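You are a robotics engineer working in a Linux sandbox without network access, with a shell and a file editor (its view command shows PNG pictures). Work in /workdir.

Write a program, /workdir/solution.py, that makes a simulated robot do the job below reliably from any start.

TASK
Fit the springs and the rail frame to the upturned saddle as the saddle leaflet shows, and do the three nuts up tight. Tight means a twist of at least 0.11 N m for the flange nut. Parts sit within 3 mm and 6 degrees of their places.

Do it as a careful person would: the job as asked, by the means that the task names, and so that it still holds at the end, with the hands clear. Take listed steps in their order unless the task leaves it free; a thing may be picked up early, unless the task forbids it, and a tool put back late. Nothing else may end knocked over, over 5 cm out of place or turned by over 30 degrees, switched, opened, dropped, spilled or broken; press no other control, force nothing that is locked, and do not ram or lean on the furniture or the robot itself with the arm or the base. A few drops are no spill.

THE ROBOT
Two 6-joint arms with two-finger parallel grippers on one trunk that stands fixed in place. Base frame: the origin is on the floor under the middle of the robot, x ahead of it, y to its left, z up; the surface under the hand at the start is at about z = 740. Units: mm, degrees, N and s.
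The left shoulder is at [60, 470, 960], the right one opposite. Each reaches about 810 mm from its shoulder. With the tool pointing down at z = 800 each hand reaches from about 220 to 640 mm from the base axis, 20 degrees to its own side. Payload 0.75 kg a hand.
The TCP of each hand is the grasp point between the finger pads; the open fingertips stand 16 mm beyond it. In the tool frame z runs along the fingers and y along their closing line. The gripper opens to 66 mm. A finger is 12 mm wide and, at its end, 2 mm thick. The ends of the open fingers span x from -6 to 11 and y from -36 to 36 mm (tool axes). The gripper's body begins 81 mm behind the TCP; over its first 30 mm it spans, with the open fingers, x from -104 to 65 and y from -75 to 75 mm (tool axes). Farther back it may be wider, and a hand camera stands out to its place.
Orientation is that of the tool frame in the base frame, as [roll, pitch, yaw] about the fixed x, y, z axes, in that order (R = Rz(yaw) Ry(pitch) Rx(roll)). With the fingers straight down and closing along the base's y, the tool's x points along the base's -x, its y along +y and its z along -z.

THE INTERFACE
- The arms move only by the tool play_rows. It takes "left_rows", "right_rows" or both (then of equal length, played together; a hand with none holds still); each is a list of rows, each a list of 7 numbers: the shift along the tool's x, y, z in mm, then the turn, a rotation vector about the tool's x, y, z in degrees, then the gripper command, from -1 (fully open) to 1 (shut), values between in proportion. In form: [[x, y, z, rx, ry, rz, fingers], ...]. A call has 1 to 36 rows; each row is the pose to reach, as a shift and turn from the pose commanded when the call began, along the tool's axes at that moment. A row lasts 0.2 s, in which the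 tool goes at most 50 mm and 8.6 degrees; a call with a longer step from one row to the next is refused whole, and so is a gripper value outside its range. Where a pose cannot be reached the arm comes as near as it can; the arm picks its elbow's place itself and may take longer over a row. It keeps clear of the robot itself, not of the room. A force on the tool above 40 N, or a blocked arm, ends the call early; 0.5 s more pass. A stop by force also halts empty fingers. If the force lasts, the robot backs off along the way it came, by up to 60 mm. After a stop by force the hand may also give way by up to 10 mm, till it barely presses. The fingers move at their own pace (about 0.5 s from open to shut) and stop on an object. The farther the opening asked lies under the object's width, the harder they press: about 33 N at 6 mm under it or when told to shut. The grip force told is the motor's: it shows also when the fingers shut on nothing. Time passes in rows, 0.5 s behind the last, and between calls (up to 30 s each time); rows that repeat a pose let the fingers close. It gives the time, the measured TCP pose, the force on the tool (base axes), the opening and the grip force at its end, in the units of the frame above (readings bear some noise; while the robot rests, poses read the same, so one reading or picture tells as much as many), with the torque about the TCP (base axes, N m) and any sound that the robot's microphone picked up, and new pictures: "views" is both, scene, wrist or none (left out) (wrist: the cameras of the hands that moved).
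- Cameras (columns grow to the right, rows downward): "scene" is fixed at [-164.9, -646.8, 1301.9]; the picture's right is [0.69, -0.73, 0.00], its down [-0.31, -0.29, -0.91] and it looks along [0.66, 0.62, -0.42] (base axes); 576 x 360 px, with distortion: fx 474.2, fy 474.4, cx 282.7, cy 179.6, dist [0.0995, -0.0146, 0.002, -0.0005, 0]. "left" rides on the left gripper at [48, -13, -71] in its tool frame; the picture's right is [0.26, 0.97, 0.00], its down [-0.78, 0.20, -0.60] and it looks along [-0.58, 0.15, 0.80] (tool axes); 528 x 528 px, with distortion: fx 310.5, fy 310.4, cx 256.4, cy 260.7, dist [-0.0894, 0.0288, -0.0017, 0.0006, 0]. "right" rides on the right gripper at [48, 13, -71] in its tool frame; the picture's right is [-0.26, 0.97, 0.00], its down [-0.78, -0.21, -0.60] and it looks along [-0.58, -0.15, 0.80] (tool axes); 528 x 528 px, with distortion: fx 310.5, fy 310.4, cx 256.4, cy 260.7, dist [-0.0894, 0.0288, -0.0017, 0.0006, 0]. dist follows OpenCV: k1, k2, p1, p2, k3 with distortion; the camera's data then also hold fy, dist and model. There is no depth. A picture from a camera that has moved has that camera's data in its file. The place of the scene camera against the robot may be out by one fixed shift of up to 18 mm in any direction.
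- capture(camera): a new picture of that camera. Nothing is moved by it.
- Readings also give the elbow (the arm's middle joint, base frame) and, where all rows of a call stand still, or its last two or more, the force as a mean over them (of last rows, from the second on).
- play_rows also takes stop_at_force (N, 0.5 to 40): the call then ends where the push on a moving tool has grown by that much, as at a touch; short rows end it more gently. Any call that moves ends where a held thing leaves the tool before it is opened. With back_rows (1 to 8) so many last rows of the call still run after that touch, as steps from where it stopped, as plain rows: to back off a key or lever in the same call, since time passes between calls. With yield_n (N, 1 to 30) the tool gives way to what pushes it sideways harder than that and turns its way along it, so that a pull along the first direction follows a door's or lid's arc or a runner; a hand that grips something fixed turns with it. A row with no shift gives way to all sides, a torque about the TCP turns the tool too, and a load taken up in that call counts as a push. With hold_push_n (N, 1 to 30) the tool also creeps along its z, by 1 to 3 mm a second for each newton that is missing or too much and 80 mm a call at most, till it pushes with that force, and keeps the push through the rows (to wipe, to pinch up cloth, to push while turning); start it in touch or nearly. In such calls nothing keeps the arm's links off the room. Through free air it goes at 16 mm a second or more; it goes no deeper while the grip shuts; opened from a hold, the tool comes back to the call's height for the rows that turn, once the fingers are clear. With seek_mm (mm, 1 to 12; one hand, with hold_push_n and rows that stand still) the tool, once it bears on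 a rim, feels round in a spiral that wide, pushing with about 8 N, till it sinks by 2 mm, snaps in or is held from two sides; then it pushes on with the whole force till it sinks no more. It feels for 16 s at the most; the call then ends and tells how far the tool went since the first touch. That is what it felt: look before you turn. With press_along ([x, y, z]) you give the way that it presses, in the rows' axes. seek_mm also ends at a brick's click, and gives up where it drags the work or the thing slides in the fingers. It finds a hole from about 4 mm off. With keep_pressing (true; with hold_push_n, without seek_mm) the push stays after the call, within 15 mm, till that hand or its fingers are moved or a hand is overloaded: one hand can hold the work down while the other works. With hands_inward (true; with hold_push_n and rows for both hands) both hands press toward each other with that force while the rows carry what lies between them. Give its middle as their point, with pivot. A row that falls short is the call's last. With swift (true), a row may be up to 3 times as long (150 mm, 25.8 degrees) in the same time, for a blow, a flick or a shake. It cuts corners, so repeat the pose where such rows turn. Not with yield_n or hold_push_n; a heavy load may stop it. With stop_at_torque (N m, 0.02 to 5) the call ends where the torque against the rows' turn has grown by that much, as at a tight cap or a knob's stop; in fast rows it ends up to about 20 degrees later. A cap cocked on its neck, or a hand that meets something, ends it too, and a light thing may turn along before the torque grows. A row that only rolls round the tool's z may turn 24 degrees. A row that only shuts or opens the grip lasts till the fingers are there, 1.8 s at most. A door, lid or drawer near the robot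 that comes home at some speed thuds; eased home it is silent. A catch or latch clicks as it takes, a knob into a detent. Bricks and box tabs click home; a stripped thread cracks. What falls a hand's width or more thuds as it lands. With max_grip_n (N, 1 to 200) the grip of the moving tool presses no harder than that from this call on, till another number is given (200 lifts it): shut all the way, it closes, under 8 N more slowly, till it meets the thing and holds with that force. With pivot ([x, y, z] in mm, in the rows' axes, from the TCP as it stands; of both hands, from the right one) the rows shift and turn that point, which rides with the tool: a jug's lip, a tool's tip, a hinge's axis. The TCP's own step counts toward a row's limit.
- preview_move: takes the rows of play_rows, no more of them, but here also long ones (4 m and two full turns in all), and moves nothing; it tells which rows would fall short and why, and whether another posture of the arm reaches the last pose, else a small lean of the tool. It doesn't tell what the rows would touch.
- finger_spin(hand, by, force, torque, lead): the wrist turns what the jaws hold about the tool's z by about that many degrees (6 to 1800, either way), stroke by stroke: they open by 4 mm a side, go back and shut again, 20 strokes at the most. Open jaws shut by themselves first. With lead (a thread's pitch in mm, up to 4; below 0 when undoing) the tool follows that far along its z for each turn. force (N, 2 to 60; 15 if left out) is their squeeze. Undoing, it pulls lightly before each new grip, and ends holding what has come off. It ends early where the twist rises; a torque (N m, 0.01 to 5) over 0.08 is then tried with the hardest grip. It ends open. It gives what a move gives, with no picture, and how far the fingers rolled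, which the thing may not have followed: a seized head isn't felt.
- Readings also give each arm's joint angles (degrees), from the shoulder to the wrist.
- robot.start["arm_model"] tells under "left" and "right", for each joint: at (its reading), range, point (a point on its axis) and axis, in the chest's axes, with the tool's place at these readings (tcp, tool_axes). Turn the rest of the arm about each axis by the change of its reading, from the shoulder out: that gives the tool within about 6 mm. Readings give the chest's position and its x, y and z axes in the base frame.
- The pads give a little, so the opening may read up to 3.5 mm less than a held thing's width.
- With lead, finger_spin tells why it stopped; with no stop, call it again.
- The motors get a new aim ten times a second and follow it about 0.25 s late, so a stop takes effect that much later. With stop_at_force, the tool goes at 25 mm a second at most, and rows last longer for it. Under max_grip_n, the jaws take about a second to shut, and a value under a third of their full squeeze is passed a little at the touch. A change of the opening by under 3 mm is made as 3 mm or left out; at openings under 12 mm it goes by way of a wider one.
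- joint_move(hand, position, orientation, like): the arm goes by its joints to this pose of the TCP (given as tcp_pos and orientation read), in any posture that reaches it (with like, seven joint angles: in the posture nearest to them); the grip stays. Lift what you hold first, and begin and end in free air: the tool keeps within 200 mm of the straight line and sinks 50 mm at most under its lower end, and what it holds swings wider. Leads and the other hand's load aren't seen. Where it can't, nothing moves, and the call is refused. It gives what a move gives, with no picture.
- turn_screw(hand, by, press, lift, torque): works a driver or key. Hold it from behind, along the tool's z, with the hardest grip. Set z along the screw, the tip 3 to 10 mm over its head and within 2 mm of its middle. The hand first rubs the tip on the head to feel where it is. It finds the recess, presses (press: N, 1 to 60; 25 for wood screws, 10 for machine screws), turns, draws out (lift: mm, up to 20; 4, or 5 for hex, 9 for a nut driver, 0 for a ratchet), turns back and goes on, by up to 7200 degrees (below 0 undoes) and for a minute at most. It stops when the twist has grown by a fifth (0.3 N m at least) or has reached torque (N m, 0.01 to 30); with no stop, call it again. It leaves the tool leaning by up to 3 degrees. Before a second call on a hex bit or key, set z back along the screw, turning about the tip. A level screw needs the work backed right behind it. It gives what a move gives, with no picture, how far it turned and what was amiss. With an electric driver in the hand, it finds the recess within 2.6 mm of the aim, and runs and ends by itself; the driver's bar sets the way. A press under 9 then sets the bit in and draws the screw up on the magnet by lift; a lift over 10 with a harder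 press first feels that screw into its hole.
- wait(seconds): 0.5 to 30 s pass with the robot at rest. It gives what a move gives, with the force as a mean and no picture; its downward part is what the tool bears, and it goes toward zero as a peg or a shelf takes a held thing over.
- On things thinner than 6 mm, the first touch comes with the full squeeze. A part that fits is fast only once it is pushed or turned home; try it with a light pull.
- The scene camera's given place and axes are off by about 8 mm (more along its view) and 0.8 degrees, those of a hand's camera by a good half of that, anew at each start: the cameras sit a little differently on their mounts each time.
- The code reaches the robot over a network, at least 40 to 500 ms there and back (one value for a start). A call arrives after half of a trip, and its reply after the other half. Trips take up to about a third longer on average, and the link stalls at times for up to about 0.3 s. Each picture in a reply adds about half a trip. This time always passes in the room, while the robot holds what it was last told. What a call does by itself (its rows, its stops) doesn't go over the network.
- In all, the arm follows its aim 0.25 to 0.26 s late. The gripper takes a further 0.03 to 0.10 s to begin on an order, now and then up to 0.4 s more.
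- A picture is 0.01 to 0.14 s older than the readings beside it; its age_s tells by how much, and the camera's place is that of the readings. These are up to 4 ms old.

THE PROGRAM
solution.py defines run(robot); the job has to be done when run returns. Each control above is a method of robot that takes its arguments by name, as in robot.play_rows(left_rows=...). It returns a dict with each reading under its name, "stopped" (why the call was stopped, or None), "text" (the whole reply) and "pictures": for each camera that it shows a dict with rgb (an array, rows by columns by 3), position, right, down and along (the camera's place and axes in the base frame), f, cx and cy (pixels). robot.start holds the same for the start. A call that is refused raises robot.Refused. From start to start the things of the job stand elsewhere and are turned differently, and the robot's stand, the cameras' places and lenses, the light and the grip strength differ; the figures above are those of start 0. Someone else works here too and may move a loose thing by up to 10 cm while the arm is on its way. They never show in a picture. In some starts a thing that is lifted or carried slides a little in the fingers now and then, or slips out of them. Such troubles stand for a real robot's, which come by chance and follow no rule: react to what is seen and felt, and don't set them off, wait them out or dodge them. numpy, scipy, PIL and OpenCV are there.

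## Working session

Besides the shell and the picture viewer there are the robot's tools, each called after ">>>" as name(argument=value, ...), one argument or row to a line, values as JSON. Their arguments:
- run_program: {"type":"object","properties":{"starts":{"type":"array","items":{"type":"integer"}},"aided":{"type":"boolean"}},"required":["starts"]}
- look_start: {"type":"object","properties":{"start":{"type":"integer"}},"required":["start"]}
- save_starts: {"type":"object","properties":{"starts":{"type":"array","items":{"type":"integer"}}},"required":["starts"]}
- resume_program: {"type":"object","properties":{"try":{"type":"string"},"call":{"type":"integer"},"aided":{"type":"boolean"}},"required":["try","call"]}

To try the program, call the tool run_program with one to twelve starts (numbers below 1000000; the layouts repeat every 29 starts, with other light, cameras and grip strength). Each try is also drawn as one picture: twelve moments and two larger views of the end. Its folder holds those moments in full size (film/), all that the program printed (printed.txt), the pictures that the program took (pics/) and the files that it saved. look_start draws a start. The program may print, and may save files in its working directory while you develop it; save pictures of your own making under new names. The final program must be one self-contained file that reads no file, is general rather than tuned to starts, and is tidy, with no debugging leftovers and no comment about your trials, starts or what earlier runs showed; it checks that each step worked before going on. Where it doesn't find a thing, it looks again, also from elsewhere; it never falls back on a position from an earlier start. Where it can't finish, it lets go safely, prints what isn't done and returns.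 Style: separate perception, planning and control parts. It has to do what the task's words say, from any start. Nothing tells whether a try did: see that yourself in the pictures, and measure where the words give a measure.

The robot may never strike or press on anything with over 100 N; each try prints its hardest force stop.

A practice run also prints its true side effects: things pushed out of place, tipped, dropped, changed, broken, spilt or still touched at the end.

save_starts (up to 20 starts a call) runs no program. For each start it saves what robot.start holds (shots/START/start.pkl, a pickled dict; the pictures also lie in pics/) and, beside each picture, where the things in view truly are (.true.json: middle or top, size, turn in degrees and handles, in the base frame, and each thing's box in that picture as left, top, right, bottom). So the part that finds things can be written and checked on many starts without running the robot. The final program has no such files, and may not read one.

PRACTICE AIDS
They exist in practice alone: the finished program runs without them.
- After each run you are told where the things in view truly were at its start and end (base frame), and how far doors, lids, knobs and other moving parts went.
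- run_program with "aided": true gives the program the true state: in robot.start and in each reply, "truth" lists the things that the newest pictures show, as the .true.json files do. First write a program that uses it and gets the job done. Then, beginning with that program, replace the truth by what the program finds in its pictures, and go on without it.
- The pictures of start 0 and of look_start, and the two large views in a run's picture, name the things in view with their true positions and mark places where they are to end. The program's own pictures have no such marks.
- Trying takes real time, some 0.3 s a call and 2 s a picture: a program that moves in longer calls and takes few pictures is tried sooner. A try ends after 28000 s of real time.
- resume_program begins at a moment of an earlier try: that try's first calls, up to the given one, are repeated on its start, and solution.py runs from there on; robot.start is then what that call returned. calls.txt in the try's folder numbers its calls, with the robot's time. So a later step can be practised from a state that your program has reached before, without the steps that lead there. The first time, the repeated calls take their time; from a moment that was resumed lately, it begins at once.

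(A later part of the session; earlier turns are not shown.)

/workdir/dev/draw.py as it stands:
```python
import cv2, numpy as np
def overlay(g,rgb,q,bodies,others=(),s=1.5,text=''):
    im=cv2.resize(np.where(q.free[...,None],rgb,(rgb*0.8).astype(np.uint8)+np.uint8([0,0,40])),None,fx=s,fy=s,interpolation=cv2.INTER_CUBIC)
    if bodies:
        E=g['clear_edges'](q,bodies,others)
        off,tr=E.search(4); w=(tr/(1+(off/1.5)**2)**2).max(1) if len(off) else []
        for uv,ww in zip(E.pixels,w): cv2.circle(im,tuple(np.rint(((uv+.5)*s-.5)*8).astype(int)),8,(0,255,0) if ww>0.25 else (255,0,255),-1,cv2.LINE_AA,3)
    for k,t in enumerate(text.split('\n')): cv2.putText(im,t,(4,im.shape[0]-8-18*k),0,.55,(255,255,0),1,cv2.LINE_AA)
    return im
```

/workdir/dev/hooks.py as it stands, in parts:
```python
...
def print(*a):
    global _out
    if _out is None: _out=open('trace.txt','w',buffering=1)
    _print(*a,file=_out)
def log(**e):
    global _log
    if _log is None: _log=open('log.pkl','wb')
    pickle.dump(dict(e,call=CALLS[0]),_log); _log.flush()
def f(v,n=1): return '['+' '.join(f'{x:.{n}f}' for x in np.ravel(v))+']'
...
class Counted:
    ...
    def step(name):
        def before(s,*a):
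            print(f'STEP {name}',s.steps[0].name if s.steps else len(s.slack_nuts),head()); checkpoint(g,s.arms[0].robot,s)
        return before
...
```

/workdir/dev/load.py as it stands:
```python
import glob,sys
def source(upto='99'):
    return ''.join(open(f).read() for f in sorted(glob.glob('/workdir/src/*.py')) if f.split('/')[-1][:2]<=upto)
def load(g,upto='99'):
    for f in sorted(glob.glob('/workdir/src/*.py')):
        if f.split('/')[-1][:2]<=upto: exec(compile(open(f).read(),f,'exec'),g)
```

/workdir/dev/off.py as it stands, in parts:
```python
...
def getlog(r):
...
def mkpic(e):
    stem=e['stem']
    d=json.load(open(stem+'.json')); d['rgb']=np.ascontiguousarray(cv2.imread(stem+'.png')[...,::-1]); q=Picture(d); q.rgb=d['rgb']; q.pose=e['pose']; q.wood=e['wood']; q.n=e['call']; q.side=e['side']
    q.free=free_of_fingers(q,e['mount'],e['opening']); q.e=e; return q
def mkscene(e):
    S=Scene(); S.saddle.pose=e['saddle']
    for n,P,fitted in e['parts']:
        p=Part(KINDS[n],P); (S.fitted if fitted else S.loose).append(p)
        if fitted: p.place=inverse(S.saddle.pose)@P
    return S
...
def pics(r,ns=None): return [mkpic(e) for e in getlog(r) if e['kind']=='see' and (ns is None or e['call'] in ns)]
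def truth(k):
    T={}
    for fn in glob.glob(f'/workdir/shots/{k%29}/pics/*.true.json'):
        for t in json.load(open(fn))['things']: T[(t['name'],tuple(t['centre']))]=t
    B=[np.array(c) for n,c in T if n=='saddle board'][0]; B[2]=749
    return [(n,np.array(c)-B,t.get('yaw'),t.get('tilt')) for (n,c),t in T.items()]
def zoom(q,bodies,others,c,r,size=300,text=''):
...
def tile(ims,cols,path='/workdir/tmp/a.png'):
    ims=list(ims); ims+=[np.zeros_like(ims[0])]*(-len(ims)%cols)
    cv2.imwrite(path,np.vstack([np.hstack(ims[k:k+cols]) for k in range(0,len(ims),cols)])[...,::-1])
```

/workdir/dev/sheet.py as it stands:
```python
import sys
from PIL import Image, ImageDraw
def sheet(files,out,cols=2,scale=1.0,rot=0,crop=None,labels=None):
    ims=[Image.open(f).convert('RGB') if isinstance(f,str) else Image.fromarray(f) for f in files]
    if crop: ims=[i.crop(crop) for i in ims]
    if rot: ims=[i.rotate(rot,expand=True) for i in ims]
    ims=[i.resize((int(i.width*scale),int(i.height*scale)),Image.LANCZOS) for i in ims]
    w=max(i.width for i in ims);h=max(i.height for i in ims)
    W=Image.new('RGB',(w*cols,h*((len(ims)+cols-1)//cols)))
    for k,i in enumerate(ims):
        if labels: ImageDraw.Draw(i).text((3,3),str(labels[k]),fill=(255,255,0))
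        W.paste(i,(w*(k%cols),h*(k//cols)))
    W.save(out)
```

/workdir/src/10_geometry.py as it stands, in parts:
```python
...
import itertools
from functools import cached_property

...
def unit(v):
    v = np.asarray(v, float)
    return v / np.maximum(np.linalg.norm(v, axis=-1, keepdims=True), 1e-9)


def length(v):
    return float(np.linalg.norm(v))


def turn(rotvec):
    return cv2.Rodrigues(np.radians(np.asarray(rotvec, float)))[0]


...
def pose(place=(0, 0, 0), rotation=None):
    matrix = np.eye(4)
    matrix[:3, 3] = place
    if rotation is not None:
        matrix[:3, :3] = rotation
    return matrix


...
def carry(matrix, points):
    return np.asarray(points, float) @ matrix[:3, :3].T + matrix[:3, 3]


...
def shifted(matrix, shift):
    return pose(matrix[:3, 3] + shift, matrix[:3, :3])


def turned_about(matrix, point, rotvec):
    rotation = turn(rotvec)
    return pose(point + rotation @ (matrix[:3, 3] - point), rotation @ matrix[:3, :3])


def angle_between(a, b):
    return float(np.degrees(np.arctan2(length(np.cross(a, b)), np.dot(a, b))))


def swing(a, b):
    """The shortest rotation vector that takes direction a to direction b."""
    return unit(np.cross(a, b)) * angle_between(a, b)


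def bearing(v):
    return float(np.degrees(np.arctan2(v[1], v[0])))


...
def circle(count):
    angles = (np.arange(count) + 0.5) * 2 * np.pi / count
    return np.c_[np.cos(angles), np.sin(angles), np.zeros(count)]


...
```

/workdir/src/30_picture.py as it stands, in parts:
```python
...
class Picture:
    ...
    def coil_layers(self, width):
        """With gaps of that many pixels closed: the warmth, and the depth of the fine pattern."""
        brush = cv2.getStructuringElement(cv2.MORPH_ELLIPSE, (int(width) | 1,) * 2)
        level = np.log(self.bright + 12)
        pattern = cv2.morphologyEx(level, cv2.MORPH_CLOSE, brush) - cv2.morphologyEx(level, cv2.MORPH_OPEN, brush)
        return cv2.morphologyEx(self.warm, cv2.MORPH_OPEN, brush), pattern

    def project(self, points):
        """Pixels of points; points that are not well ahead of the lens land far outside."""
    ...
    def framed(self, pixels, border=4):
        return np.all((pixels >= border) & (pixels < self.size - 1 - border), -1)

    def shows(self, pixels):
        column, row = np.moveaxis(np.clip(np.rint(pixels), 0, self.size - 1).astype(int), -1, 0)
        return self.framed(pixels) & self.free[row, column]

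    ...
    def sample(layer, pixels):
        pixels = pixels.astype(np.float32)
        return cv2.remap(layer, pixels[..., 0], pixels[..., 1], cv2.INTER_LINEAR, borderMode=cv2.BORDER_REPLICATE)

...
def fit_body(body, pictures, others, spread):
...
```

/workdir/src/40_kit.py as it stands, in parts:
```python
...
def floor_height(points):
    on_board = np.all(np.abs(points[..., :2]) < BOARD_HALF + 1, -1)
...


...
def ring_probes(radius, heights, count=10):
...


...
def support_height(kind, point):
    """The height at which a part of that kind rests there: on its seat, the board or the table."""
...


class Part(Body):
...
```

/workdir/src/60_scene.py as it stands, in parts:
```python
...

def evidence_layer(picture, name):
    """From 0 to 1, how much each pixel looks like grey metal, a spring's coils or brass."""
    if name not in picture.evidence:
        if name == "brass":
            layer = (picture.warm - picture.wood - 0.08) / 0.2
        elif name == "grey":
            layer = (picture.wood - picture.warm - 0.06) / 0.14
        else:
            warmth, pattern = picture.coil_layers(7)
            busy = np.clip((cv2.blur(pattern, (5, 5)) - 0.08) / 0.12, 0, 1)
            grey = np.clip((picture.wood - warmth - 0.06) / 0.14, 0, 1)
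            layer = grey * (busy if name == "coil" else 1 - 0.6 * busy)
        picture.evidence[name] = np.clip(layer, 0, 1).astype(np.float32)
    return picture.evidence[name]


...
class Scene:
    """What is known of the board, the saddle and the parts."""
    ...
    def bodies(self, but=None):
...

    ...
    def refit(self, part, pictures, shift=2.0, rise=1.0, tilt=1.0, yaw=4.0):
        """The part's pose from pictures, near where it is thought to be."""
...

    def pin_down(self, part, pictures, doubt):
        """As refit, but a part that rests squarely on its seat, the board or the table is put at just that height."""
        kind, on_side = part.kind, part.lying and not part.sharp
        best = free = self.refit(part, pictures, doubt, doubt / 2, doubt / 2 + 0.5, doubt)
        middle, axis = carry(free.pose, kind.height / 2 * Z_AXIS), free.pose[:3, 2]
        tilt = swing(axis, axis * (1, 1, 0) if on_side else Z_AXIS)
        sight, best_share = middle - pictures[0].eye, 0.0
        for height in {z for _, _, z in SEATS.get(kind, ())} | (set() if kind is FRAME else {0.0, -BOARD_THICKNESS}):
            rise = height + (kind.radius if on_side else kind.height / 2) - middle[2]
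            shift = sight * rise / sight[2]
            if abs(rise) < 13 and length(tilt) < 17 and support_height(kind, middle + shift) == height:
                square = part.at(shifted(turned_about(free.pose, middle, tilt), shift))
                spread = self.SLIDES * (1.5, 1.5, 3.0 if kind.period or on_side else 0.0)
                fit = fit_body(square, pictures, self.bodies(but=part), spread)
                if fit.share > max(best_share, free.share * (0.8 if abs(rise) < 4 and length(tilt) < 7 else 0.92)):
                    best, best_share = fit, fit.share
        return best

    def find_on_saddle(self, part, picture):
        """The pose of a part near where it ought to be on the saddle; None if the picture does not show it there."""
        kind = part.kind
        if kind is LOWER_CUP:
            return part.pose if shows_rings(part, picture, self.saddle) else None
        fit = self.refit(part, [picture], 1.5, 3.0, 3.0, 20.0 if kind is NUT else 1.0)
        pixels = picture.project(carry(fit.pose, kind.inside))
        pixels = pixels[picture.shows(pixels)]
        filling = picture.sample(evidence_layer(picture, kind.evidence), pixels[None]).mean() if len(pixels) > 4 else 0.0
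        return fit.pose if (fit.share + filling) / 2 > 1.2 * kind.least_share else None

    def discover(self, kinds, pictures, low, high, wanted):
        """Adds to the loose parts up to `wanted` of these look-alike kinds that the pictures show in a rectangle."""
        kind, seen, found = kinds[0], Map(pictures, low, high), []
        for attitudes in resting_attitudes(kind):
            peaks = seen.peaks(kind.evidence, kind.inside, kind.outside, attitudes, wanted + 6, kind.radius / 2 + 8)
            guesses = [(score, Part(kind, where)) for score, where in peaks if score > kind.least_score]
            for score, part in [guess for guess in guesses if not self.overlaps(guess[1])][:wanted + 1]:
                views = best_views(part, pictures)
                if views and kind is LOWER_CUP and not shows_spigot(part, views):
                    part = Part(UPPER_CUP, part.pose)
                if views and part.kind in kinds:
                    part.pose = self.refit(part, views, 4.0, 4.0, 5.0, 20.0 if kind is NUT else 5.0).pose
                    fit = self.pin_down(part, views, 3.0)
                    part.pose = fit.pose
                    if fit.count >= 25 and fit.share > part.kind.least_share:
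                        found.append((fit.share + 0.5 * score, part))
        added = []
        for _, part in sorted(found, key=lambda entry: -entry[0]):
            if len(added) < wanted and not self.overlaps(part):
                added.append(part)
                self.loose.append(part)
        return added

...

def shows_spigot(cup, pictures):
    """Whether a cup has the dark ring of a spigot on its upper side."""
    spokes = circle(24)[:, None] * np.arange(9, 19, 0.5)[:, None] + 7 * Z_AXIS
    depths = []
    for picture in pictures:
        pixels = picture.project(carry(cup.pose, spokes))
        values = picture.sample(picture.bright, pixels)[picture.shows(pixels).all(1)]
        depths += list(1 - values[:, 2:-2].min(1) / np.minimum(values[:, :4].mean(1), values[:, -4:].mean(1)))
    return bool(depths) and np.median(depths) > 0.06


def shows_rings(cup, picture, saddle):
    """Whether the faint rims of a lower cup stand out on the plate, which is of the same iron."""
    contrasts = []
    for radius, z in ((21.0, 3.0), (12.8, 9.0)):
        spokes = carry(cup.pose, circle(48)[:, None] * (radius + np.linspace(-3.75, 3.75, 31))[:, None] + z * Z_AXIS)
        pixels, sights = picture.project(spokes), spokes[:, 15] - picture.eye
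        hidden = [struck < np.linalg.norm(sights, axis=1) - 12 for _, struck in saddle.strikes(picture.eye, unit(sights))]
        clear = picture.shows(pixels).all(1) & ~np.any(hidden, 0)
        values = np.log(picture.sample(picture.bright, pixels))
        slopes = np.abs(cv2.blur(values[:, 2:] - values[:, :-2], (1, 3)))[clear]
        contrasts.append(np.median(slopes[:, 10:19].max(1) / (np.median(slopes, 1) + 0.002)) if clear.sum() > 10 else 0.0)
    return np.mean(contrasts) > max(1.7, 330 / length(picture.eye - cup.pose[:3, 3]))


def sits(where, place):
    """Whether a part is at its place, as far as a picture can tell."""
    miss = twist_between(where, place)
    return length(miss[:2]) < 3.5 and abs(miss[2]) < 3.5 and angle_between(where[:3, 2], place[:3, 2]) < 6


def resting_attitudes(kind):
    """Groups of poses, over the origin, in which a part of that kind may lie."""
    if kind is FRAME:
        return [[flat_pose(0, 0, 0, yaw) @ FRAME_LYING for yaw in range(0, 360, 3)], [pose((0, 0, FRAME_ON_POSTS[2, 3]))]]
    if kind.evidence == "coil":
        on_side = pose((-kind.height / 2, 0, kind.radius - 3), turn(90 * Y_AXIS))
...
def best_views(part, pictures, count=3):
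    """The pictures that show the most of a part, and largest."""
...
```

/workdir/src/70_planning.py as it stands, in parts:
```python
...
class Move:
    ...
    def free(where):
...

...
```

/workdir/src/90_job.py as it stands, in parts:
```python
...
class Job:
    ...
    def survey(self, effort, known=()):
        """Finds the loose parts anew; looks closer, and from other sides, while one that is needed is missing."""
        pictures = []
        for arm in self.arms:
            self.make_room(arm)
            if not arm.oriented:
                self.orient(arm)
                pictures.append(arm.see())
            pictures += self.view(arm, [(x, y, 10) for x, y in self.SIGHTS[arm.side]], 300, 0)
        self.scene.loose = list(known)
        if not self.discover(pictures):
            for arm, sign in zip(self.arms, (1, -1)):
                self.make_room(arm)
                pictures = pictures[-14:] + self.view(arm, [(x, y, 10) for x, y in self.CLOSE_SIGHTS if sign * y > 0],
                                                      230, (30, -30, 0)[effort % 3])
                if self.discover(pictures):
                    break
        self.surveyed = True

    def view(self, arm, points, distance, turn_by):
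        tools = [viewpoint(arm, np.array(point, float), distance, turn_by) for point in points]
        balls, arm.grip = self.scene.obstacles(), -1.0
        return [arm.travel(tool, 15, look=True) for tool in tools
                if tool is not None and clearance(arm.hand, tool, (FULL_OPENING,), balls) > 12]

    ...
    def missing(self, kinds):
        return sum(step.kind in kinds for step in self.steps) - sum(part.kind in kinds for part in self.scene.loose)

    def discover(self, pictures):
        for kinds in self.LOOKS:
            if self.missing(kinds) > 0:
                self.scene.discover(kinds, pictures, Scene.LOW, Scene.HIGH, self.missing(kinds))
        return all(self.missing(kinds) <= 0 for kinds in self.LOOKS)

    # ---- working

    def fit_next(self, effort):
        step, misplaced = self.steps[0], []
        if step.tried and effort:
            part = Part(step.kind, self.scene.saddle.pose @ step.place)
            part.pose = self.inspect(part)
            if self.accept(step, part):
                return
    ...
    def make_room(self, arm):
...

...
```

```bash
cd /workdir/dev; cat > t_disc.py <<'E'
from off import *
for r in sys.argv[1:]:
    L=getlog(r); k=int(r.split('_')[1]); sees=[e for e in L if e['kind']=='see']
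    qs=[mkpic(e) for e in sees if not e['parts']]
    S=mkscene(qs[-1].e); t0=time.time()
    for kinds,n in zip(Job.LOOKS,(1,2,4,1,1,3)): S.discover(kinds,qs,Scene.LOW,Scene.HIGH,n)
    T=truth(k); print(r,len(qs),'pics',len(S.loose),'parts %.0fs'%(time.time()-t0))
    for p in S.loose:
        c=carry(p.pose,(0,0,p.kind.height/2)) if p.kind is not FRAME else carry(p.pose,(0,-10,-1))
        n,t,yaw,tilt=min(T,key=lambda t:length(t[1]-c))
        print(f'   {p.kind.name:18} {n:18} err {f(c-t)} tilt {angle_between(p.pose[:3,2],Z_AXIS):.0f} ({tilt})')
E
python3 t_disc.py 020_3 020_1 020_7 2>&1 | cut -c1-120
```

```text
020_3 10 pics 12 parts 17s
   rail frame         rail frame         err [0.3 -0.4 1.5] tilt 17 (16)
   large spring       large coil spring  err [3.3 3.7 -0.9] tilt 9 (0)
   large spring       large coil spring  err [0.2 0.3 0.0] tilt 0 (0)
   lower spring cup   spring cup         err [-0.0 -0.3 0.5] tilt 0 (0)
   upper spring cup   spring cup         err [-0.3 -0.3 0.5] tilt 0 (180)
   lower spring cup   spring cup         err [0.1 -0.0 0.5] tilt 0 (0)
   upper spring cup   spring cup         err [-0.2 -0.2 0.5] tilt 0 (180)
   cross brace        cross brace        err [0.6 0.2 0.0] tilt 0 (0)
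   nose spring        small nose spring  err [-0.9 4.1 6.2] tilt 94 (90)
   flange nut         flange nut         err [0.7 -0.3 0.5] tilt 0 (0)
   flange nut         flange nut         err [0.3 -0.3 0.5] tilt 0 (0)
   flange nut         flange nut         err [0.1 -0.3 0.5] tilt 0 (0)
020_1 10 pics 12 parts 16s
   rail frame         rail frame         err [0.2 0.1 1.4] tilt 12 (12)
   large spring       large coil spring  err [0.1 -0.8 0.0] tilt 0 (0)
   large spring       large coil spring  err [0.0 0.4 0.0] tilt 0 (0)
   upper spring cup   spring cup         err [-0.5 -0.1 0.5] tilt 0 (180)
   upper spring cup   spring cup         err [-0.2 -0.0 0.5] tilt 0 (180)
   lower spring cup   spring cup         err [-0.3 -0.3 0.5] tilt 0 (0)
   lower spring cup   spring cup         err [0.0 -0.3 0.5] tilt 0 (0)
   cross brace        cross brace        err [0.5 0.5 0.0] tilt 0 (0)
   nose spring        small nose spring  err [-0.2 -1.1 0.0] tilt 0 (0)
   flange nut         flange nut         err [0.4 -0.2 0.5] tilt 0 (0)
   flange nut         flange nut         err [0.4 -0.3 0.5] tilt 0 (0)
   flange nut         flange nut         err [0.4 -0.3 0.5] tilt 0 (0)
020_7 10 pics 12 parts 18s
   rail frame         rail frame         err [0.8 -0.4 1.6] tilt 10 (10)
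   large spring       large coil spring  err [0.3 -0.1 -0.0] tilt 0 (0)
   large spring       large coil spring  err [0.9 1.0 0.0] tilt 0 (0)
   upper spring cup   spring cup         err [0.2 0.2 0.5] tilt 0 (180)
   upper spring cup   spring cup         err [0.5 0.3 0.5] tilt 0 (180)
   upper spring cup   spring cup         err [-0.5 -0.0 -3.4] tilt 1 (0)
   lower spring cup   spring cup         err [0.4 -0.1 0.5] tilt 0 (0)
   cross brace        cross brace        err [0.9 0.7 0.0] tilt 0 (0)
   nose spring        small nose spring  err [0.4 0.4 0.0] tilt 0 (0)
   flange nut         flange nut         err [1.0 -0.3 0.2] tilt 9 (0)
   flange nut         flange nut         err [0.7 -0.4 0.5] tilt 0 (0)
   flange nut         flange nut         err [1.0 -0.1 0.5] tilt 0 (0)
```

```bash
cd /workdir/dev; grep FOUND ../runs/020_start7/trace.txt | head -30; cat > t_disc2.py <<'E'
from off import *
ims=[]
for r,kinds,n,pick in (('020_3',(NOSE_SPRING,),1,0),('020_3',(LARGE_SPRING,),2,0),('020_7',(LOWER_CUP,UPPER_CUP),4,2)):
    L=getlog(r); k=int(r.split('_')[1]); sees=[e for e in L if e['kind']=='see']
    qs=[mkpic(e) for e in sees if not e['parts']]
    S=mkscene(qs[-1].e)
    for kk,nn in zip(Job.LOOKS,(1,2,4,1,1,3)):
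        a=S.discover(kk,qs,Scene.LOW,Scene.HIGH,nn)
        if kk==kinds: break
    p=a[pick]; c=carry(p.pose,(0,0,p.kind.height/2)); print(p.kind.name,c)
    vs=best_views(p,qs); vs+=[vs[-1]]*(3-len(vs))
    ims+=[zoom(q,[p],S.bodies(but=p),c,45,400) for q in vs]
tile(ims,3)
E
python3 t_disc2.py
```

```text
  FOUND rail frame [-37.2 -277.0 15.8] [-8 8 -93]
  FOUND large spring [-175.7 212.9 -9.0] [-0 0 -0]
  FOUND large spring [-94.1 261.0 0.0] [0 0 0]
  FOUND upper spring cup [-19.8 330.2 4.0] [0 -0 0]
  FOUND upper spring cup [-94.5 330.3 4.0] [-0 -0 -0]
  FOUND upper spring cup [-95.6 190.0 4.1] [0 1 -0]
  FOUND lower spring cup [-19.6 189.9 8.0] [-0 0 0]
  FOUND cross brace [70.9 285.7 9.0] [-0 -0 90]
  FOUND nose spring [-46.6 248.4 0.0] [-0 -0 -0]
  FOUND flange nut [75.2 -301.3 7.7] [-0 9 -0]
  FOUND flange nut [75.7 -239.4 8.0] [0 -0 -1]
  FOUND flange nut [76.0 -177.1 8.0] [0 0 -2]
  FOUND rail frame [-37.2 -277.0 15.8] [-8 8 -93]
  FOUND large spring [-175.9 212.8 -9.0] [0 -0 0]
  FOUND large spring [-88.7 267.7 -8.3] [3 -3 0]
  FOUND lower spring cup [-94.6 190.0 8.0] [0 0 -0]
  FOUND upper spring cup [-94.7 330.2 4.0] [0 0 -0]
  FOUND upper spring cup [-19.8 330.2 4.0] [0 -0 0]
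  FOUND cross brace [70.9 285.6 9.0] [0 0 90]
  FOUND nose spring [-46.7 248.2 0.0] [0 -0 -0]
  FOUND flange nut [76.0 -177.0 8.0] [-0 -0 -2]
  FOUND flange nut [75.0 -301.4 8.3] [-1 7 0]
  FOUND flange nut [75.8 -239.4 8.0] [0 -0 -1]
  FOUND rail frame [-37.2 -277.0 15.7] [-8 8 -93]
  FOUND cross brace [70.9 285.7 9.0] [-0 -0 90]
  FOUND nose spring [-46.0 248.0 0.0] [0 0 -0]
  FOUND flange nut [75.0 -301.4 8.5] [-1 7 -2]
  FOUND flange nut [75.9 -177.0 8.0] [-0 0 -0]
  FOUND flange nut [75.9 -239.4 8.0] [0 -0 -0]
  FOUND flange nut [76.2 -177.3 8.0] [-0 -0 -3]
nose spring [-179.9   -28.93    8.21]
large spring [-163.71  386.68   20.09]
upper spring cup [-95.46 189.96   8.58]
```

View /workdir/tmp/a.png

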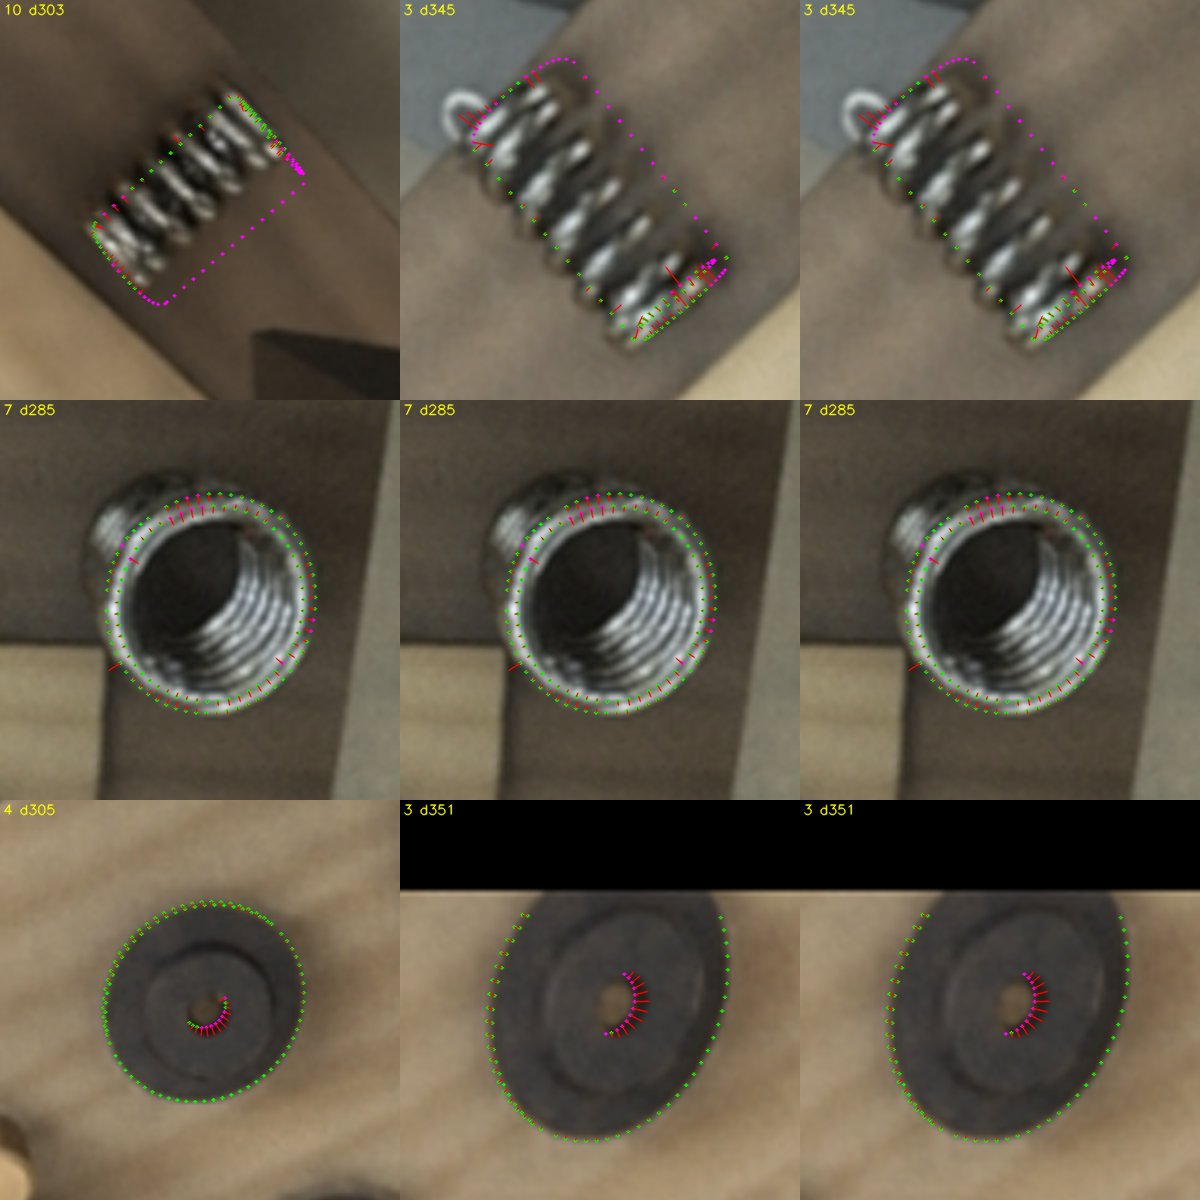

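```bash
cd /workdir/dev; grep -n "STEP\|Setback\|PLAN" ../runs/020_start3/trace.txt | cut -c1-170 | sed -n 12,40p; cat > t_lay.py <<'E'
from off import *
L=getlog('020_3'); c=np.array([-179,-33,2.5]); out=[]
for e in L:
    if e['kind']=='see':
        d=length(e['pose'][:3,3]-c)
        if d<330 and e['call']<130:
            q=mkpic(e); u=q.project(c)
            if q.shows(u) and q.framed(u,40): out.append(q); print(q.n,q.side,round(d),end='; ')
E
python3 t_lay.py
```

```text
302:PLAN upper spring cup left cost 0.0+0.0 pitch 0->0 yaw -15->-45 from [-20.2 329.8 4.0] to [-84.7 80.3 80.2]
348:STEP fit nose spring on the nose stud c101 t312 rt480
350:PLAN nose spring right cost 0.1+0.2 pitch 79->10 yaw 108->50 from [-160.0 -29.4 6.9] to [-24.6 -89.4 22.7]
352:SAY c103 t324 rt490 Setback: the right arm was stopped on its way.
356:STEP fit nose spring on the nose stud c105 t326 rt492
381:PLAN nose spring right cost 0.3+0.3 pitch 80->20 yaw 112->50 from [-158.9 -31.4 13.0] to [-25.2 -89.2 22.7]
383:SAY c115 t378 rt547 Setback: the right arm was stopped on its way.
387:STEP fit nose spring on the nose stud c117 t382 rt550
412:PLAN nose spring right cost 0.1+0.2 pitch 81->10 yaw 108->50 from [-160.3 -28.4 7.8] to [-25.2 -89.2 22.7]
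414:SAY c127 t433 rt602 Setback: the right arm was stopped on its way.
418:STEP fit nose spring on the nose stud c129 t436 rt604
443:PLAN nose spring right cost 0.2+0.2 pitch 82->15 yaw 109->50 from [-169.9 -30.5 11.5] to [-25.2 -89.2 22.7]
445:SAY c139 t487 rt656 Setback: the right arm was stopped on its way.
449:STEP fit nose spring on the nose stud c141 t490 rt658
474:PLAN nose spring right cost 0.2+0.2 pitch 81->15 yaw 115->50 from [-169.8 -36.6 9.0] to [-25.2 -89.2 22.7]
476:SAY c151 t541 rt707 Setback: the right arm was stopped on its way.
480:STEP fit nose spring on the nose stud c153 t544 rt710
505:PLAN nose spring right cost 0.2+0.2 pitch 83->15 yaw 104->50 from [-159.5 -39.4 13.4] to [-25.2 -89.3 22.7]
507:SAY c163 t596 rt764 Setback: the right arm was stopped on its way.
511:STEP fit nose spring on the nose stud c165 t599 rt767
536:PLAN nose spring right cost 0.2+0.2 pitch 83->15 yaw 104->50 from [-159.2 -39.2 12.7] to [-25.1 -89.2 22.7]
538:SAY c175 t651 rt822 Setback: the right arm was stopped on its way.
542:STEP fit nose spring on the nose stud c177 t654 rt824
568:PLAN nose spring left cost 0.3+0.4 pitch 73->20 yaw -150->-50 from [-157.9 -38.1 10.2] to [-25.1 -89.3 22.7]
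570:SAY c188 t709 rt883 Setback: the left arm was stopped on its way.
10 right 306; 59 left 319; 66 left 279; 111 right 312; 123 right 307; 
```

```bash
cd /workdir/dev; cat > t_lay.py <<'E'
from off import *
c=np.array([-179,-33,2.5]); ims=[]
for q in pics('020_3',[3,10,66,111]):
    P=pose(c,turn(90*Z_AXIS)@turn(90*Y_AXIS))@pose((0,0,-20)); p=Part(NOSE_SPRING,P)
    w,pat=q.coil_layers(7); rgb=q.rgb
    ims.append(zoom(q,[p],[],c,40,280))
    for lay in ((w-q.wood+0.4)/0.5,pat/1.5,evidence_layer(q,'coil')):
        q.rgb=np.dstack([np.clip(lay*255,0,255).astype(np.uint8)]*3); ims.append(zoom(q,[],[],c,40,280))
tile(ims,4); print([t for t in truth(3) if 'nose' in t[0]])
E
python3 t_lay.py
```

```text
[('small nose spring', array([-179.,  -33.,    2.]), -90.0, 90)]
```

View /workdir/tmp/a.png

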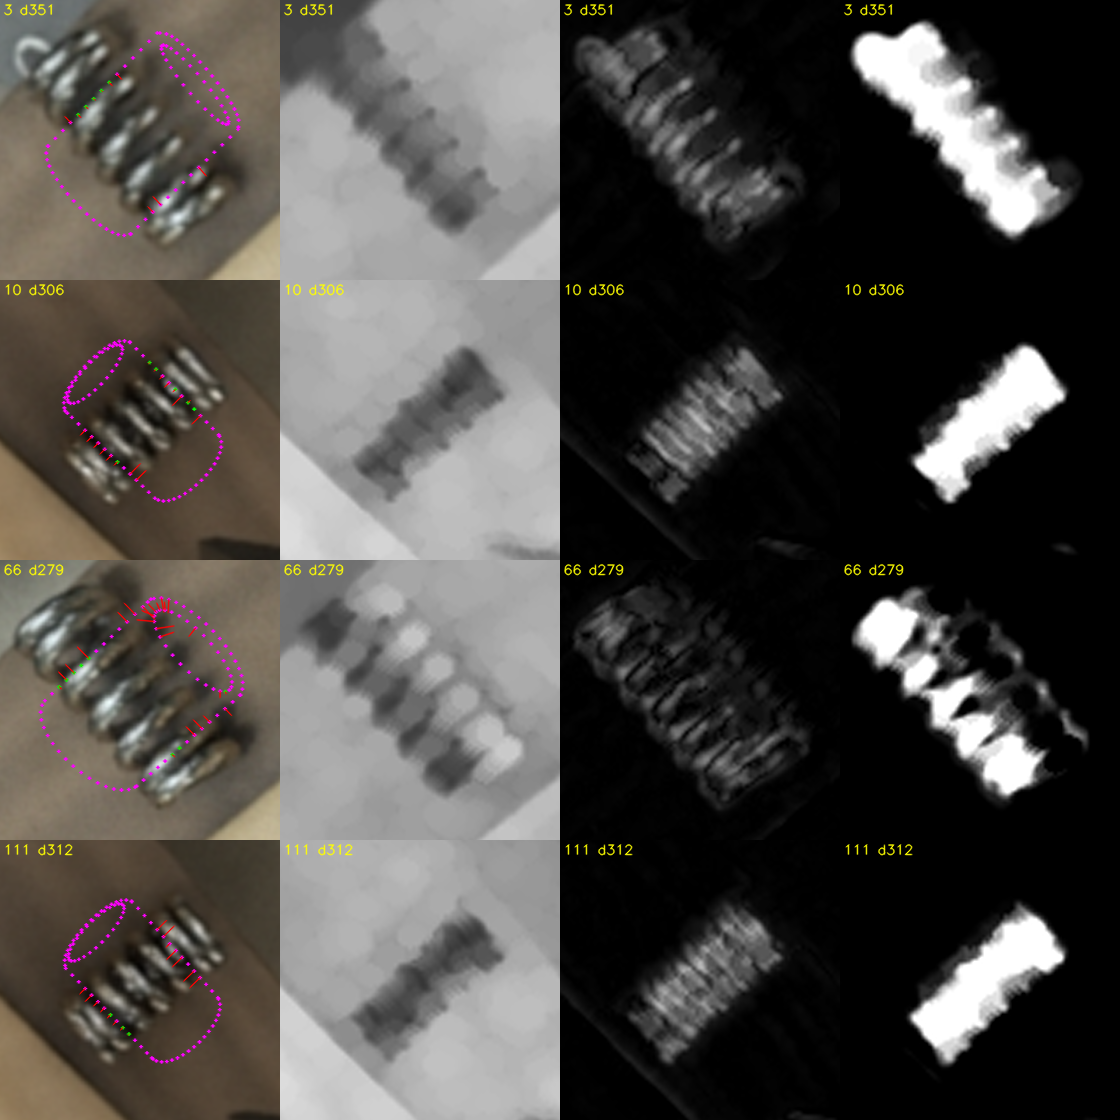

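```bash
cd /workdir/dev; cat > t_spig.py <<'E'
from off import *
def old(cup,q):
    spokes = circle(24)[:, None] * np.arange(9, 19, 0.5)[:, None] + 7 * Z_AXIS
    px=q.project(carry(cup.pose,spokes)); v=q.sample(q.bright,px)[q.shows(px).all(1)]
    return np.median(1 - v[:, 2:-2].min(1) / np.minimum(v[:, :4].mean(1), v[:, -4:].mean(1))) if len(v)>12 else None
def new(cup,q,zf):
    spokes = circle(32)[:, None] * np.arange(8.5, 18.1, 0.5)[:, None] + (zf+3) * Z_AXIS
    px=q.project(carry(cup.pose,spokes)); v=np.log(q.sample(q.bright,px))[q.shows(px).all(1)]
    v=cv2.blur(v,(1,3)); t=np.linspace(0,1,v.shape[1]); base=v[:,:3].mean(1)[:,None]*(1-t)+v[:,-3:].mean(1)[:,None]*t
    return np.mean(np.abs(v-base).max(1))
R={0:[],1:[]}
for r in ('020_0','020_1','020_3','020_7','020_14','020_21','017_5','016_9'):
    try: L=getlog(r)
    except Exception: continue
    for e in [e for e in L if e['kind']=='see' and e['call']<60 and e['share']>.4]:
        q=None; here=[P[:3,3] for n,P,fit in e['parts'] if not fit] if e['parts'] else None
        for up,kind in ((1,LOWER_CUP),(0,UPPER_CUP)):
            for s in SEATS[kind]:
                if here is not None and not any(length(h[:2]-s[:2])<4 for h in here): continue
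                q=q or mkpic(e); cup=Part(kind,pose(s)); d=length(q.eye-s)
                if not q.shows(q.project(np.array(s,float)+ring_probes(21,[5]))).all(): continue
                o=old(cup,q)
                if o is not None: R[up].append((d,o,new(cup,q,3 if up else 6),r,e['call']))
for up in (0,1):
    for lo,hi in ((0,200),(200,290),(290,500)):
        A=np.array([x[:3] for x in R[up] if lo<=x[0]<hi])
        print(up,lo,len(A),'old',f(np.percentile(A[:,1],[0,5,50,95,100]),3),'new',f(np.percentile(A[:,2],[0,5,50,95,100]),3))
E
python3 t_spig.py
```

```text
0 0 2 old [0.001 0.002 0.012 0.023 0.024] new [0.120 0.129 0.204 0.279 0.288]
0 200 26 old [-0.046 -0.040 -0.001 0.005 0.010] new [0.005 0.008 0.015 0.040 0.064]
0 290 37 old [-0.017 -0.001 0.004 0.014 0.018] new [0.005 0.006 0.014 0.025 0.029]
1 0 24 old [0.017 0.024 0.109 0.232 0.287] new [0.151 0.173 0.327 0.524 0.613]
1 200 7 old [0.255 0.260 0.439 0.472 0.483] new [0.285 0.297 0.701 0.778 0.808]
1 290 33 old [-0.003 0.010 0.203 0.458 0.541] new [0.131 0.139 0.367 0.681 0.757]
```

```bash
cd /workdir/dev; sed -i 's/return np.mean(np.abs(v-base).max(1))/return np.median(np.abs(v-base).max(1))/' t_spig.py; python3 t_spig.py
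```

```text
0 0 2 old [0.001 0.002 0.012 0.023 0.024] new [0.070 0.080 0.168 0.256 0.265]
0 200 26 old [-0.046 -0.040 -0.001 0.005 0.010] new [0.006 0.007 0.012 0.018 0.018]
0 290 37 old [-0.017 -0.001 0.004 0.014 0.018] new [0.005 0.006 0.013 0.025 0.027]
1 0 24 old [0.017 0.024 0.109 0.232 0.287] new [0.133 0.143 0.241 0.380 0.382]
1 200 7 old [0.255 0.260 0.439 0.472 0.483] new [0.309 0.319 0.622 0.727 0.742]
1 290 33 old [-0.003 0.010 0.203 0.458 0.541] new [0.086 0.112 0.296 0.651 0.863]
```

```bash
cd /workdir; cat > tmp/patch.py <<'E'
import re
def sub(fn,a,b,n=1):
    p=f'/workdir/src/{fn}.py'; s=open(p).read()
    assert s.count(a)>=1,(fn,a)
    assert n!=1 or s.count(a)==1,(fn,a,s.count(a))
    open(p,'w').write(s.replace(a,b))
def between(fn,a,b,new):
    p=f'/workdir/src/{fn}.py'; s=open(p).read(); i=s.index(a); j=s.index(b,i)
    open(p,'w').write(s[:i]+new+s[j:])
E
cat > tmp/e1.py <<'E'
from patch import *
between('60_scene','def shows_spigot(','def shows_rings(','''def shows_spigot(cup, pictures):
    """Whether a cup has the ring of a spigot on its upper side; the other side is quite plain."""
    spokes = circle(32)[:, None] * np.arange(8.5, 18.1, 0.5)[:, None] + 7 * Z_AXIS
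    marks = [0.0]
    for picture in pictures:
        pixels = picture.project(carry(cup.pose, spokes))
        values = cv2.blur(np.log(picture.sample(picture.bright, pixels)), (1, 3))[picture.shows(pixels).all(1)]
        plain = np.linspace(values[:, :3].mean(1), values[:, -3:].mean(1), values.shape[1]).T
        marks += list(np.abs(values - plain).max(1))
    return np.median(marks) > 0.055


def find_lying_spring(spring, pictures):
    """A spring on its side mirrors the table at its flanks, so it is found by the band of lights along its back."""
    kind = spring.kind
    middle, axis = carry(spring.pose, kind.height / 2 * Z_AXIS), unit(spring.pose[:3, 2] * (1, 1, 0))
    grid = np.array(list(itertools.product(np.linspace(-1, 1, 31), np.linspace(-1, 1, 15))))
    band, share, count = np.all(np.abs(grid) < (0.75, 0.45), 1), 0.0, 0
    for _ in range(5):
        middle[2] = floor_height(middle) + kind.radius
        offsets = grid * (kind.height / 2 + 6, kind.radius + 3) @ np.array([axis, np.cross(Z_AXIS, axis)])
        views = [(picture, picture.project(middle + offsets + 0.3 * kind.radius * Z_AXIS)) for picture in pictures]
        shown = np.sum([picture.shows(pixels) for picture, pixels in views], 0)
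        weights = np.sum([picture.shows(pixels) * picture.sample(evidence_layer(picture, "coil"), pixels[None])[0]
                          for picture, pixels in views], 0) / np.maximum(shown, 1)
        share, count = weights[band].sum() / max(np.sum(shown[band] > 0), 1), np.count_nonzero(shown)
        if np.mean(shown[band] > 0) < 0.97 or share < 0.1:
            break
        middle += np.average(offsets, 0, weights)
        longest = np.linalg.eigh(np.cov(offsets.T, aweights=weights))[1][:, -1]
        axis = longest * np.sign(longest @ axis)
    rotation = turn(swing(spring.pose[:3, 2], axis)) @ spring.pose[:3, :3]
    return Sighting(pose(middle - axis * kind.height / 2, rotation), share, count)


''')
sub('60_scene','''def evidence_layer(''','''Sighting = namedtuple("Sighting", "pose share count")


def evidence_layer(''')
sub('60_scene','''


Sighting''','''

Sighting''')
sub('10_geometry','from functools','from collections import namedtuple\nfrom functools')
between('60_scene','    def pin_down(','    def find_on_saddle(','''    def pin_down(self, part, pictures, doubt):
        """As refit, but a part that rests squarely on its seat, the board or the table is put at just that height."""
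        kind = part.kind
        if part.lying and not part.sharp:
            return find_lying_spring(part, pictures)
        best = free = self.refit(part, pictures, doubt, doubt / 2, doubt / 2 + 0.5, doubt)
        middle, tilt = carry(free.pose, kind.height / 2 * Z_AXIS), swing(free.pose[:3, 2], Z_AXIS)
        sight, best_share = middle - pictures[0].eye, 0.0
        for height in {z for _, _, z in SEATS.get(kind, ())} | (set() if kind is FRAME else {0.0, -BOARD_THICKNESS}):
            rise = height + kind.height / 2 - middle[2]
            shift = sight * rise / sight[2]
            if abs(rise) < 13 and length(tilt) < 17 and support_height(kind, middle + shift) == height:
                square = part.at(shifted(turned_about(free.pose, middle, tilt), shift))
                spread = self.SLIDES * (1.5, 1.5, 3.0 if kind.period else 0.0)
                fit = fit_body(square, pictures, self.bodies(but=part), spread)
                if fit.share > max(best_share, free.share * (0.8 if abs(rise) < 4 and length(tilt) < 7 else 0.92)):
                    best, best_share = fit, fit.share
        return best

''')
sub('60_scene','''                    part.pose = self.refit(part, views, 4.0, 4.0, 5.0, 20.0 if kind is NUT else 5.0).pose
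''','''                    if not part.lying:
                        part.pose = self.refit(part, views, 4.0, 4.0, 5.0, 20.0 if kind is NUT else 5.0).pose
''')
between('90_job','''        self.scene.loose = list(known)
''','    def view(','''        for arm, sign in zip(self.arms, (1, -1)):
            if self.discover(pictures, known):
                break
            self.make_room(arm)
            pictures = pictures[-14:] + self.view(arm, [(x, y, 10) for x, y in self.CLOSE_SIGHTS if sign * y > 0],
                                                  230, (30, -30, 0)[effort % 3])
        else:
            self.discover(pictures, known)
        self.surveyed = True

''')
between('90_job','    def discover(','    # ---- working','''    def discover(self, pictures, known):
        """Lists the loose parts that the pictures show. Tells whether all that are needed are among them."""
        self.scene.loose = list(known)
        for kinds in self.LOOKS:
            if self.missing(kinds) > 0:
                self.scene.discover(kinds, pictures, Scene.LOW, Scene.HIGH, self.missing(kinds))
        return all(self.missing([step.kind]) <= 0 for step in self.steps)

''')
E
cd tmp; python3 e1.py; cd ../dev; python3 t_disc.py 020_3 020_7 2>&1 | cut -c1-120 | grep -v "nut\|brace\|frame"
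cat > t_lay2.py <<'E'
from off import *
c=np.array([-179,-33,2.8]); rng=np.random.default_rng(0)
for q in pics('020_3',[3,10,59,66,111,123]):
    for k in range(2):
        P=pose(c+np.r_[rng.normal(0,5,2),0],turn(rng.normal(0,12)*Z_AXIS)@turn(90*Y_AXIS))@pose((0,0,-20)); p=Part(NOSE_SPRING,P)
        s=find_lying_spring(p,[q]); print(q.n,f(carry(s.pose,(0,0,20))-c),'yaw %.0f share %.2f'%(bearing(s.pose[:3,2]),s.share),end=' | ')
    print()
E
python3 t_lay2.py
```

```text
020_3 10 pics 12 parts 18s
   large spring       large coil spring  err [3.3 3.7 -0.9] tilt 9 (0)
   large spring       large coil spring  err [0.2 0.3 0.0] tilt 0 (0)
   lower spring cup   spring cup         err [-0.0 -0.3 0.5] tilt 0 (0)
   upper spring cup   spring cup         err [-0.3 -0.3 0.5] tilt 0 (180)
   lower spring cup   spring cup         err [0.1 -0.0 0.5] tilt 0 (0)
   upper spring cup   spring cup         err [-0.2 -0.2 0.5] tilt 0 (180)
   nose spring        small nose spring  err [-2.3 -0.3 0.8] tilt 90 (90)
020_7 10 pics 12 parts 16s
   large spring       large coil spring  err [8.4 -0.0 -10.2] tilt 90 (0)
   large spring       large coil spring  err [0.3 -0.1 -0.0] tilt 0 (0)
   lower spring cup   spring cup         err [0.2 0.2 0.5] tilt 0 (0)
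   upper spring cup   spring cup         err [0.2 0.2 0.5] tilt 0 (180)
   upper spring cup   spring cup         err [0.5 0.3 0.5] tilt 0 (180)
   lower spring cup   spring cup         err [0.4 -0.1 0.5] tilt 0 (0)
   nose spring        small nose spring  err [0.1 0.4 -0.0] tilt 0 (0)
3 [-3.4 -0.8 0.0] yaw 2 share 0.87 | 3 [-3.4 -0.8 0.0] yaw 2 share 0.87 | 
10 [-1.3 0.2 0.0] yaw -0 share 0.91 | 10 [-1.3 0.2 0.0] yaw -0 share 0.91 | 
59 [-11.6 -1.1 0.0] yaw -15 share 0.94 | 59 [-3.7 -2.7 0.0] yaw -4 share 0.85 | 
66 [-2.1 -2.9 0.0] yaw 0 share 0.72 | 66 [-2.1 -2.9 0.0] yaw 0 share 0.72 | 
111 [-0.2 0.1 0.0] yaw 0 share 0.93 | 111 [-0.2 0.1 0.0] yaw 0 share 0.93 | 
123 [-1.0 0.4 0.0] yaw 2 share 0.94 | 123 [-1.0 0.4 0.0] yaw 2 share 0.94 | 
```

```bash
cd /workdir/dev; cat > t_disc3.py <<'E'
from off import *
pd=Scene.pin_down
def pin(s,part,views,d):
    ft=pd(s,part,views,d)
    if not part.sharp:
        c=carry(ft.pose,(0,0,part.kind.height/2)); n,t,yaw,tilt=min(T,key=lambda t:length(t[1]-c))
        e=s.refit(Part(part.kind,ft.pose),views,1,1,1,1)
        print(f"   {part.kind.name[:5]} {'lying' if part.lying else 'up   '} share {ft.share:.2f} edge {e.share:.2f} views {len(views)} | {n[:10]} {tilt} err {f(c-t,0)}")
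    return ft
Scene.pin_down=pin
for r in sys.argv[1:]:
    L=getlog(r); k=int(r.split('_')[1]); sees=[e for e in L if e['kind']=='see']
    qs=[mkpic(e) for e in sees if not e['parts']]; T=truth(k); print(r)
    S=mkscene(qs[-1].e)
    for kinds,n in zip(Job.LOOKS,(1,2,4,1,1,3)): S.discover(kinds,qs,Scene.LOW,Scene.HIGH,n)
E
python3 t_disc3.py 020_3 020_7 020_14 020_21 020_1 020_0
```

```text
020_3
   large up    share 0.67 edge 0.67 views 1 | large coil 0 err [3 4 -1]
   large up    share 0.61 edge 0.63 views 3 | large coil 0 err [0 0 0]
   large up    share 0.17 edge 0.16 views 2 | small nose 90 err [-0 -6 23]
   large lying share 0.42 edge 0.07 views 1 | large coil 0 err [6 7 -10]
   large lying share 0.42 edge 0.07 views 1 | large coil 0 err [6 7 -10]
   nose  up    share 0.21 edge 0.21 views 2 | small nose 90 err [-7 4 9]
   nose  up    share 0.17 edge 0.18 views 3 | small nose 90 err [11 8 9]
   nose  lying share 0.88 edge 0.26 views 2 | small nose 90 err [-2 -0 1]
   nose  lying share 0.89 edge 0.36 views 3 | small nose 90 err [-2 -0 1]
020_7
   large up    share 0.61 edge 0.61 views 3 | large coil 0 err [0 -0 -0]
   large up    share 0.54 edge 0.55 views 2 | large coil 0 err [1 1 0]
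   large up    share 0.55 edge 0.54 views 1 | large coil 0 err [1 1 -0]
   large lying share 0.85 edge 0.09 views 2 | large coil 0 err [8 -1 -10]
   large lying share 0.75 edge 0.13 views 3 | large coil 0 err [2 -3 -10]
   large lying share 0.87 edge 0.12 views 2 | large coil 0 err [8 -0 -10]
   nose  up    share 0.59 edge 0.63 views 3 | small nose 0 err [0 0 -0]
   nose  up    share 0.19 edge 0.19 views 3 | flange nut 0 err [122 -44 1]
   nose  lying share 0.00 edge 0.06 views 1 | rail frame 10 err [-177 -4 -203]
   nose  lying share 0.71 edge 0.18 views 3 | small nose 0 err [-19 7 -8]
020_14
   large up    share 0.54 edge 0.55 views 2 | large coil 0 err [0 2 -0]
   large up    share 0.55 edge 0.56 views 2 | large coil 0 err [1 2 0]
   large up    share 0.52 edge 0.51 views 1 | large coil 0 err [-12 -1 11]
   large lying share 0.78 edge 0.17 views 2 | large coil 0 err [5 7 -10]
   large lying share 0.75 edge 0.06 views 2 | large coil 0 err [-4 2 -10]
   large lying share 0.78 edge 0.18 views 2 | large coil 0 err [5 7 -10]
   nose  up    share 0.87 edge 0.87 views 1 | small nose 0 err [-0 0 9]
   nose  up    share 0.36 edge 0.36 views 2 | large coil 0 err [-5 -5 -10]
   nose  lying share 0.04 edge 0.01 views 1 | rail frame 10 err [-150 93 -203]
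   nose  lying share 0.04 edge 0.02 views 1 | rail frame 10 err [-160 83 -203]
020_21
   large up    share 0.67 edge 0.73 views 1 | large coil 0 err [-0 0 0]
   large up    share 0.58 edge 0.62 views 2 | large coil 0 err [-0 0 0]
   large up    share 0.20 edge 0.20 views 1 | large coil 0 err [-6 -18 7]
   large lying share 0.99 edge 0.19 views 1 | large coil 0 err [-5 -11 -10]
   large lying share 0.94 edge 0.22 views 2 | large coil 0 err [-5 -10 -10]
   large lying share 0.37 edge 0.05 views 1 | large coil 0 err [5 3 -10]
   nose  up    share 0.71 edge 0.70 views 3 | small nose 0 err [0 1 0]
   nose  up    share 0.40 edge 0.40 views 1 | large coil 0 err [10 12 -11]
   nose  lying share 0.77 edge 0.15 views 3 | small nose 0 err [2 4 -8]
   nose  lying share 0.97 edge 0.00 views 1 | large coil 0 err [-5 -27 -18]
020_1
   large up    share 0.57 edge 0.59 views 2 | large coil 0 err [0 -1 0]
   large up    share 0.54 edge 0.56 views 3 | large coil 0 err [0 0 0]
   large up    share 0.15 edge 0.18 views 2 | small nose 0 err [-9 -5 10]
   large lying share 0.78 edge 0.13 views 3 | large coil 0 err [-3 -4 -10]
   large lying share 0.82 edge 0.20 views 2 | large coil 0 err [-5 -9 -10]
   nose  up    share 0.63 edge 0.63 views 2 | small nose 0 err [-0 -1 0]
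   nose  up    share 0.36 edge 0.36 views 2 | large coil 0 err [-2 11 2]
   nose  lying share 0.61 edge 0.16 views 2 | small nose 0 err [1 -2 -8]
   nose  lying share 0.32 edge 0.03 views 1 | rail frame 12 err [18 46 -2]
020_0
   large up    share 0.62 edge 0.63 views 3 | large coil 0 err [-0 -0 -0]
   large up    share 0.63 edge 0.67 views 3 | large coil 0 err [0 1 0]
   large up    share 0.25 edge 0.25 views 1 | rail frame 10 err [-141 1 6]
   large lying share 0.73 edge 0.13 views 3 | large coil 0 err [-0 -4 -10]
   large lying share 0.73 edge 0.13 views 3 | large coil 0 err [-0 -4 -10]
   large lying share 0.77 edge 0.13 views 3 | large coil 0 err [6 -0 -10]
   nose  up    share 0.52 edge 0.54 views 3 | small nose 0 err [1 -0 -0]
   nose  up    share 0.17 edge 0.17 views 3 | flange nut 0 err [124 -43 3]
   nose  lying share 0.00 edge 0.01 views 1 | rail frame 10 err [-137 -25 -203]
   nose  lying share 0.00 edge 0.01 views 1 | rail frame 10 err [-145 -11 -203]
```

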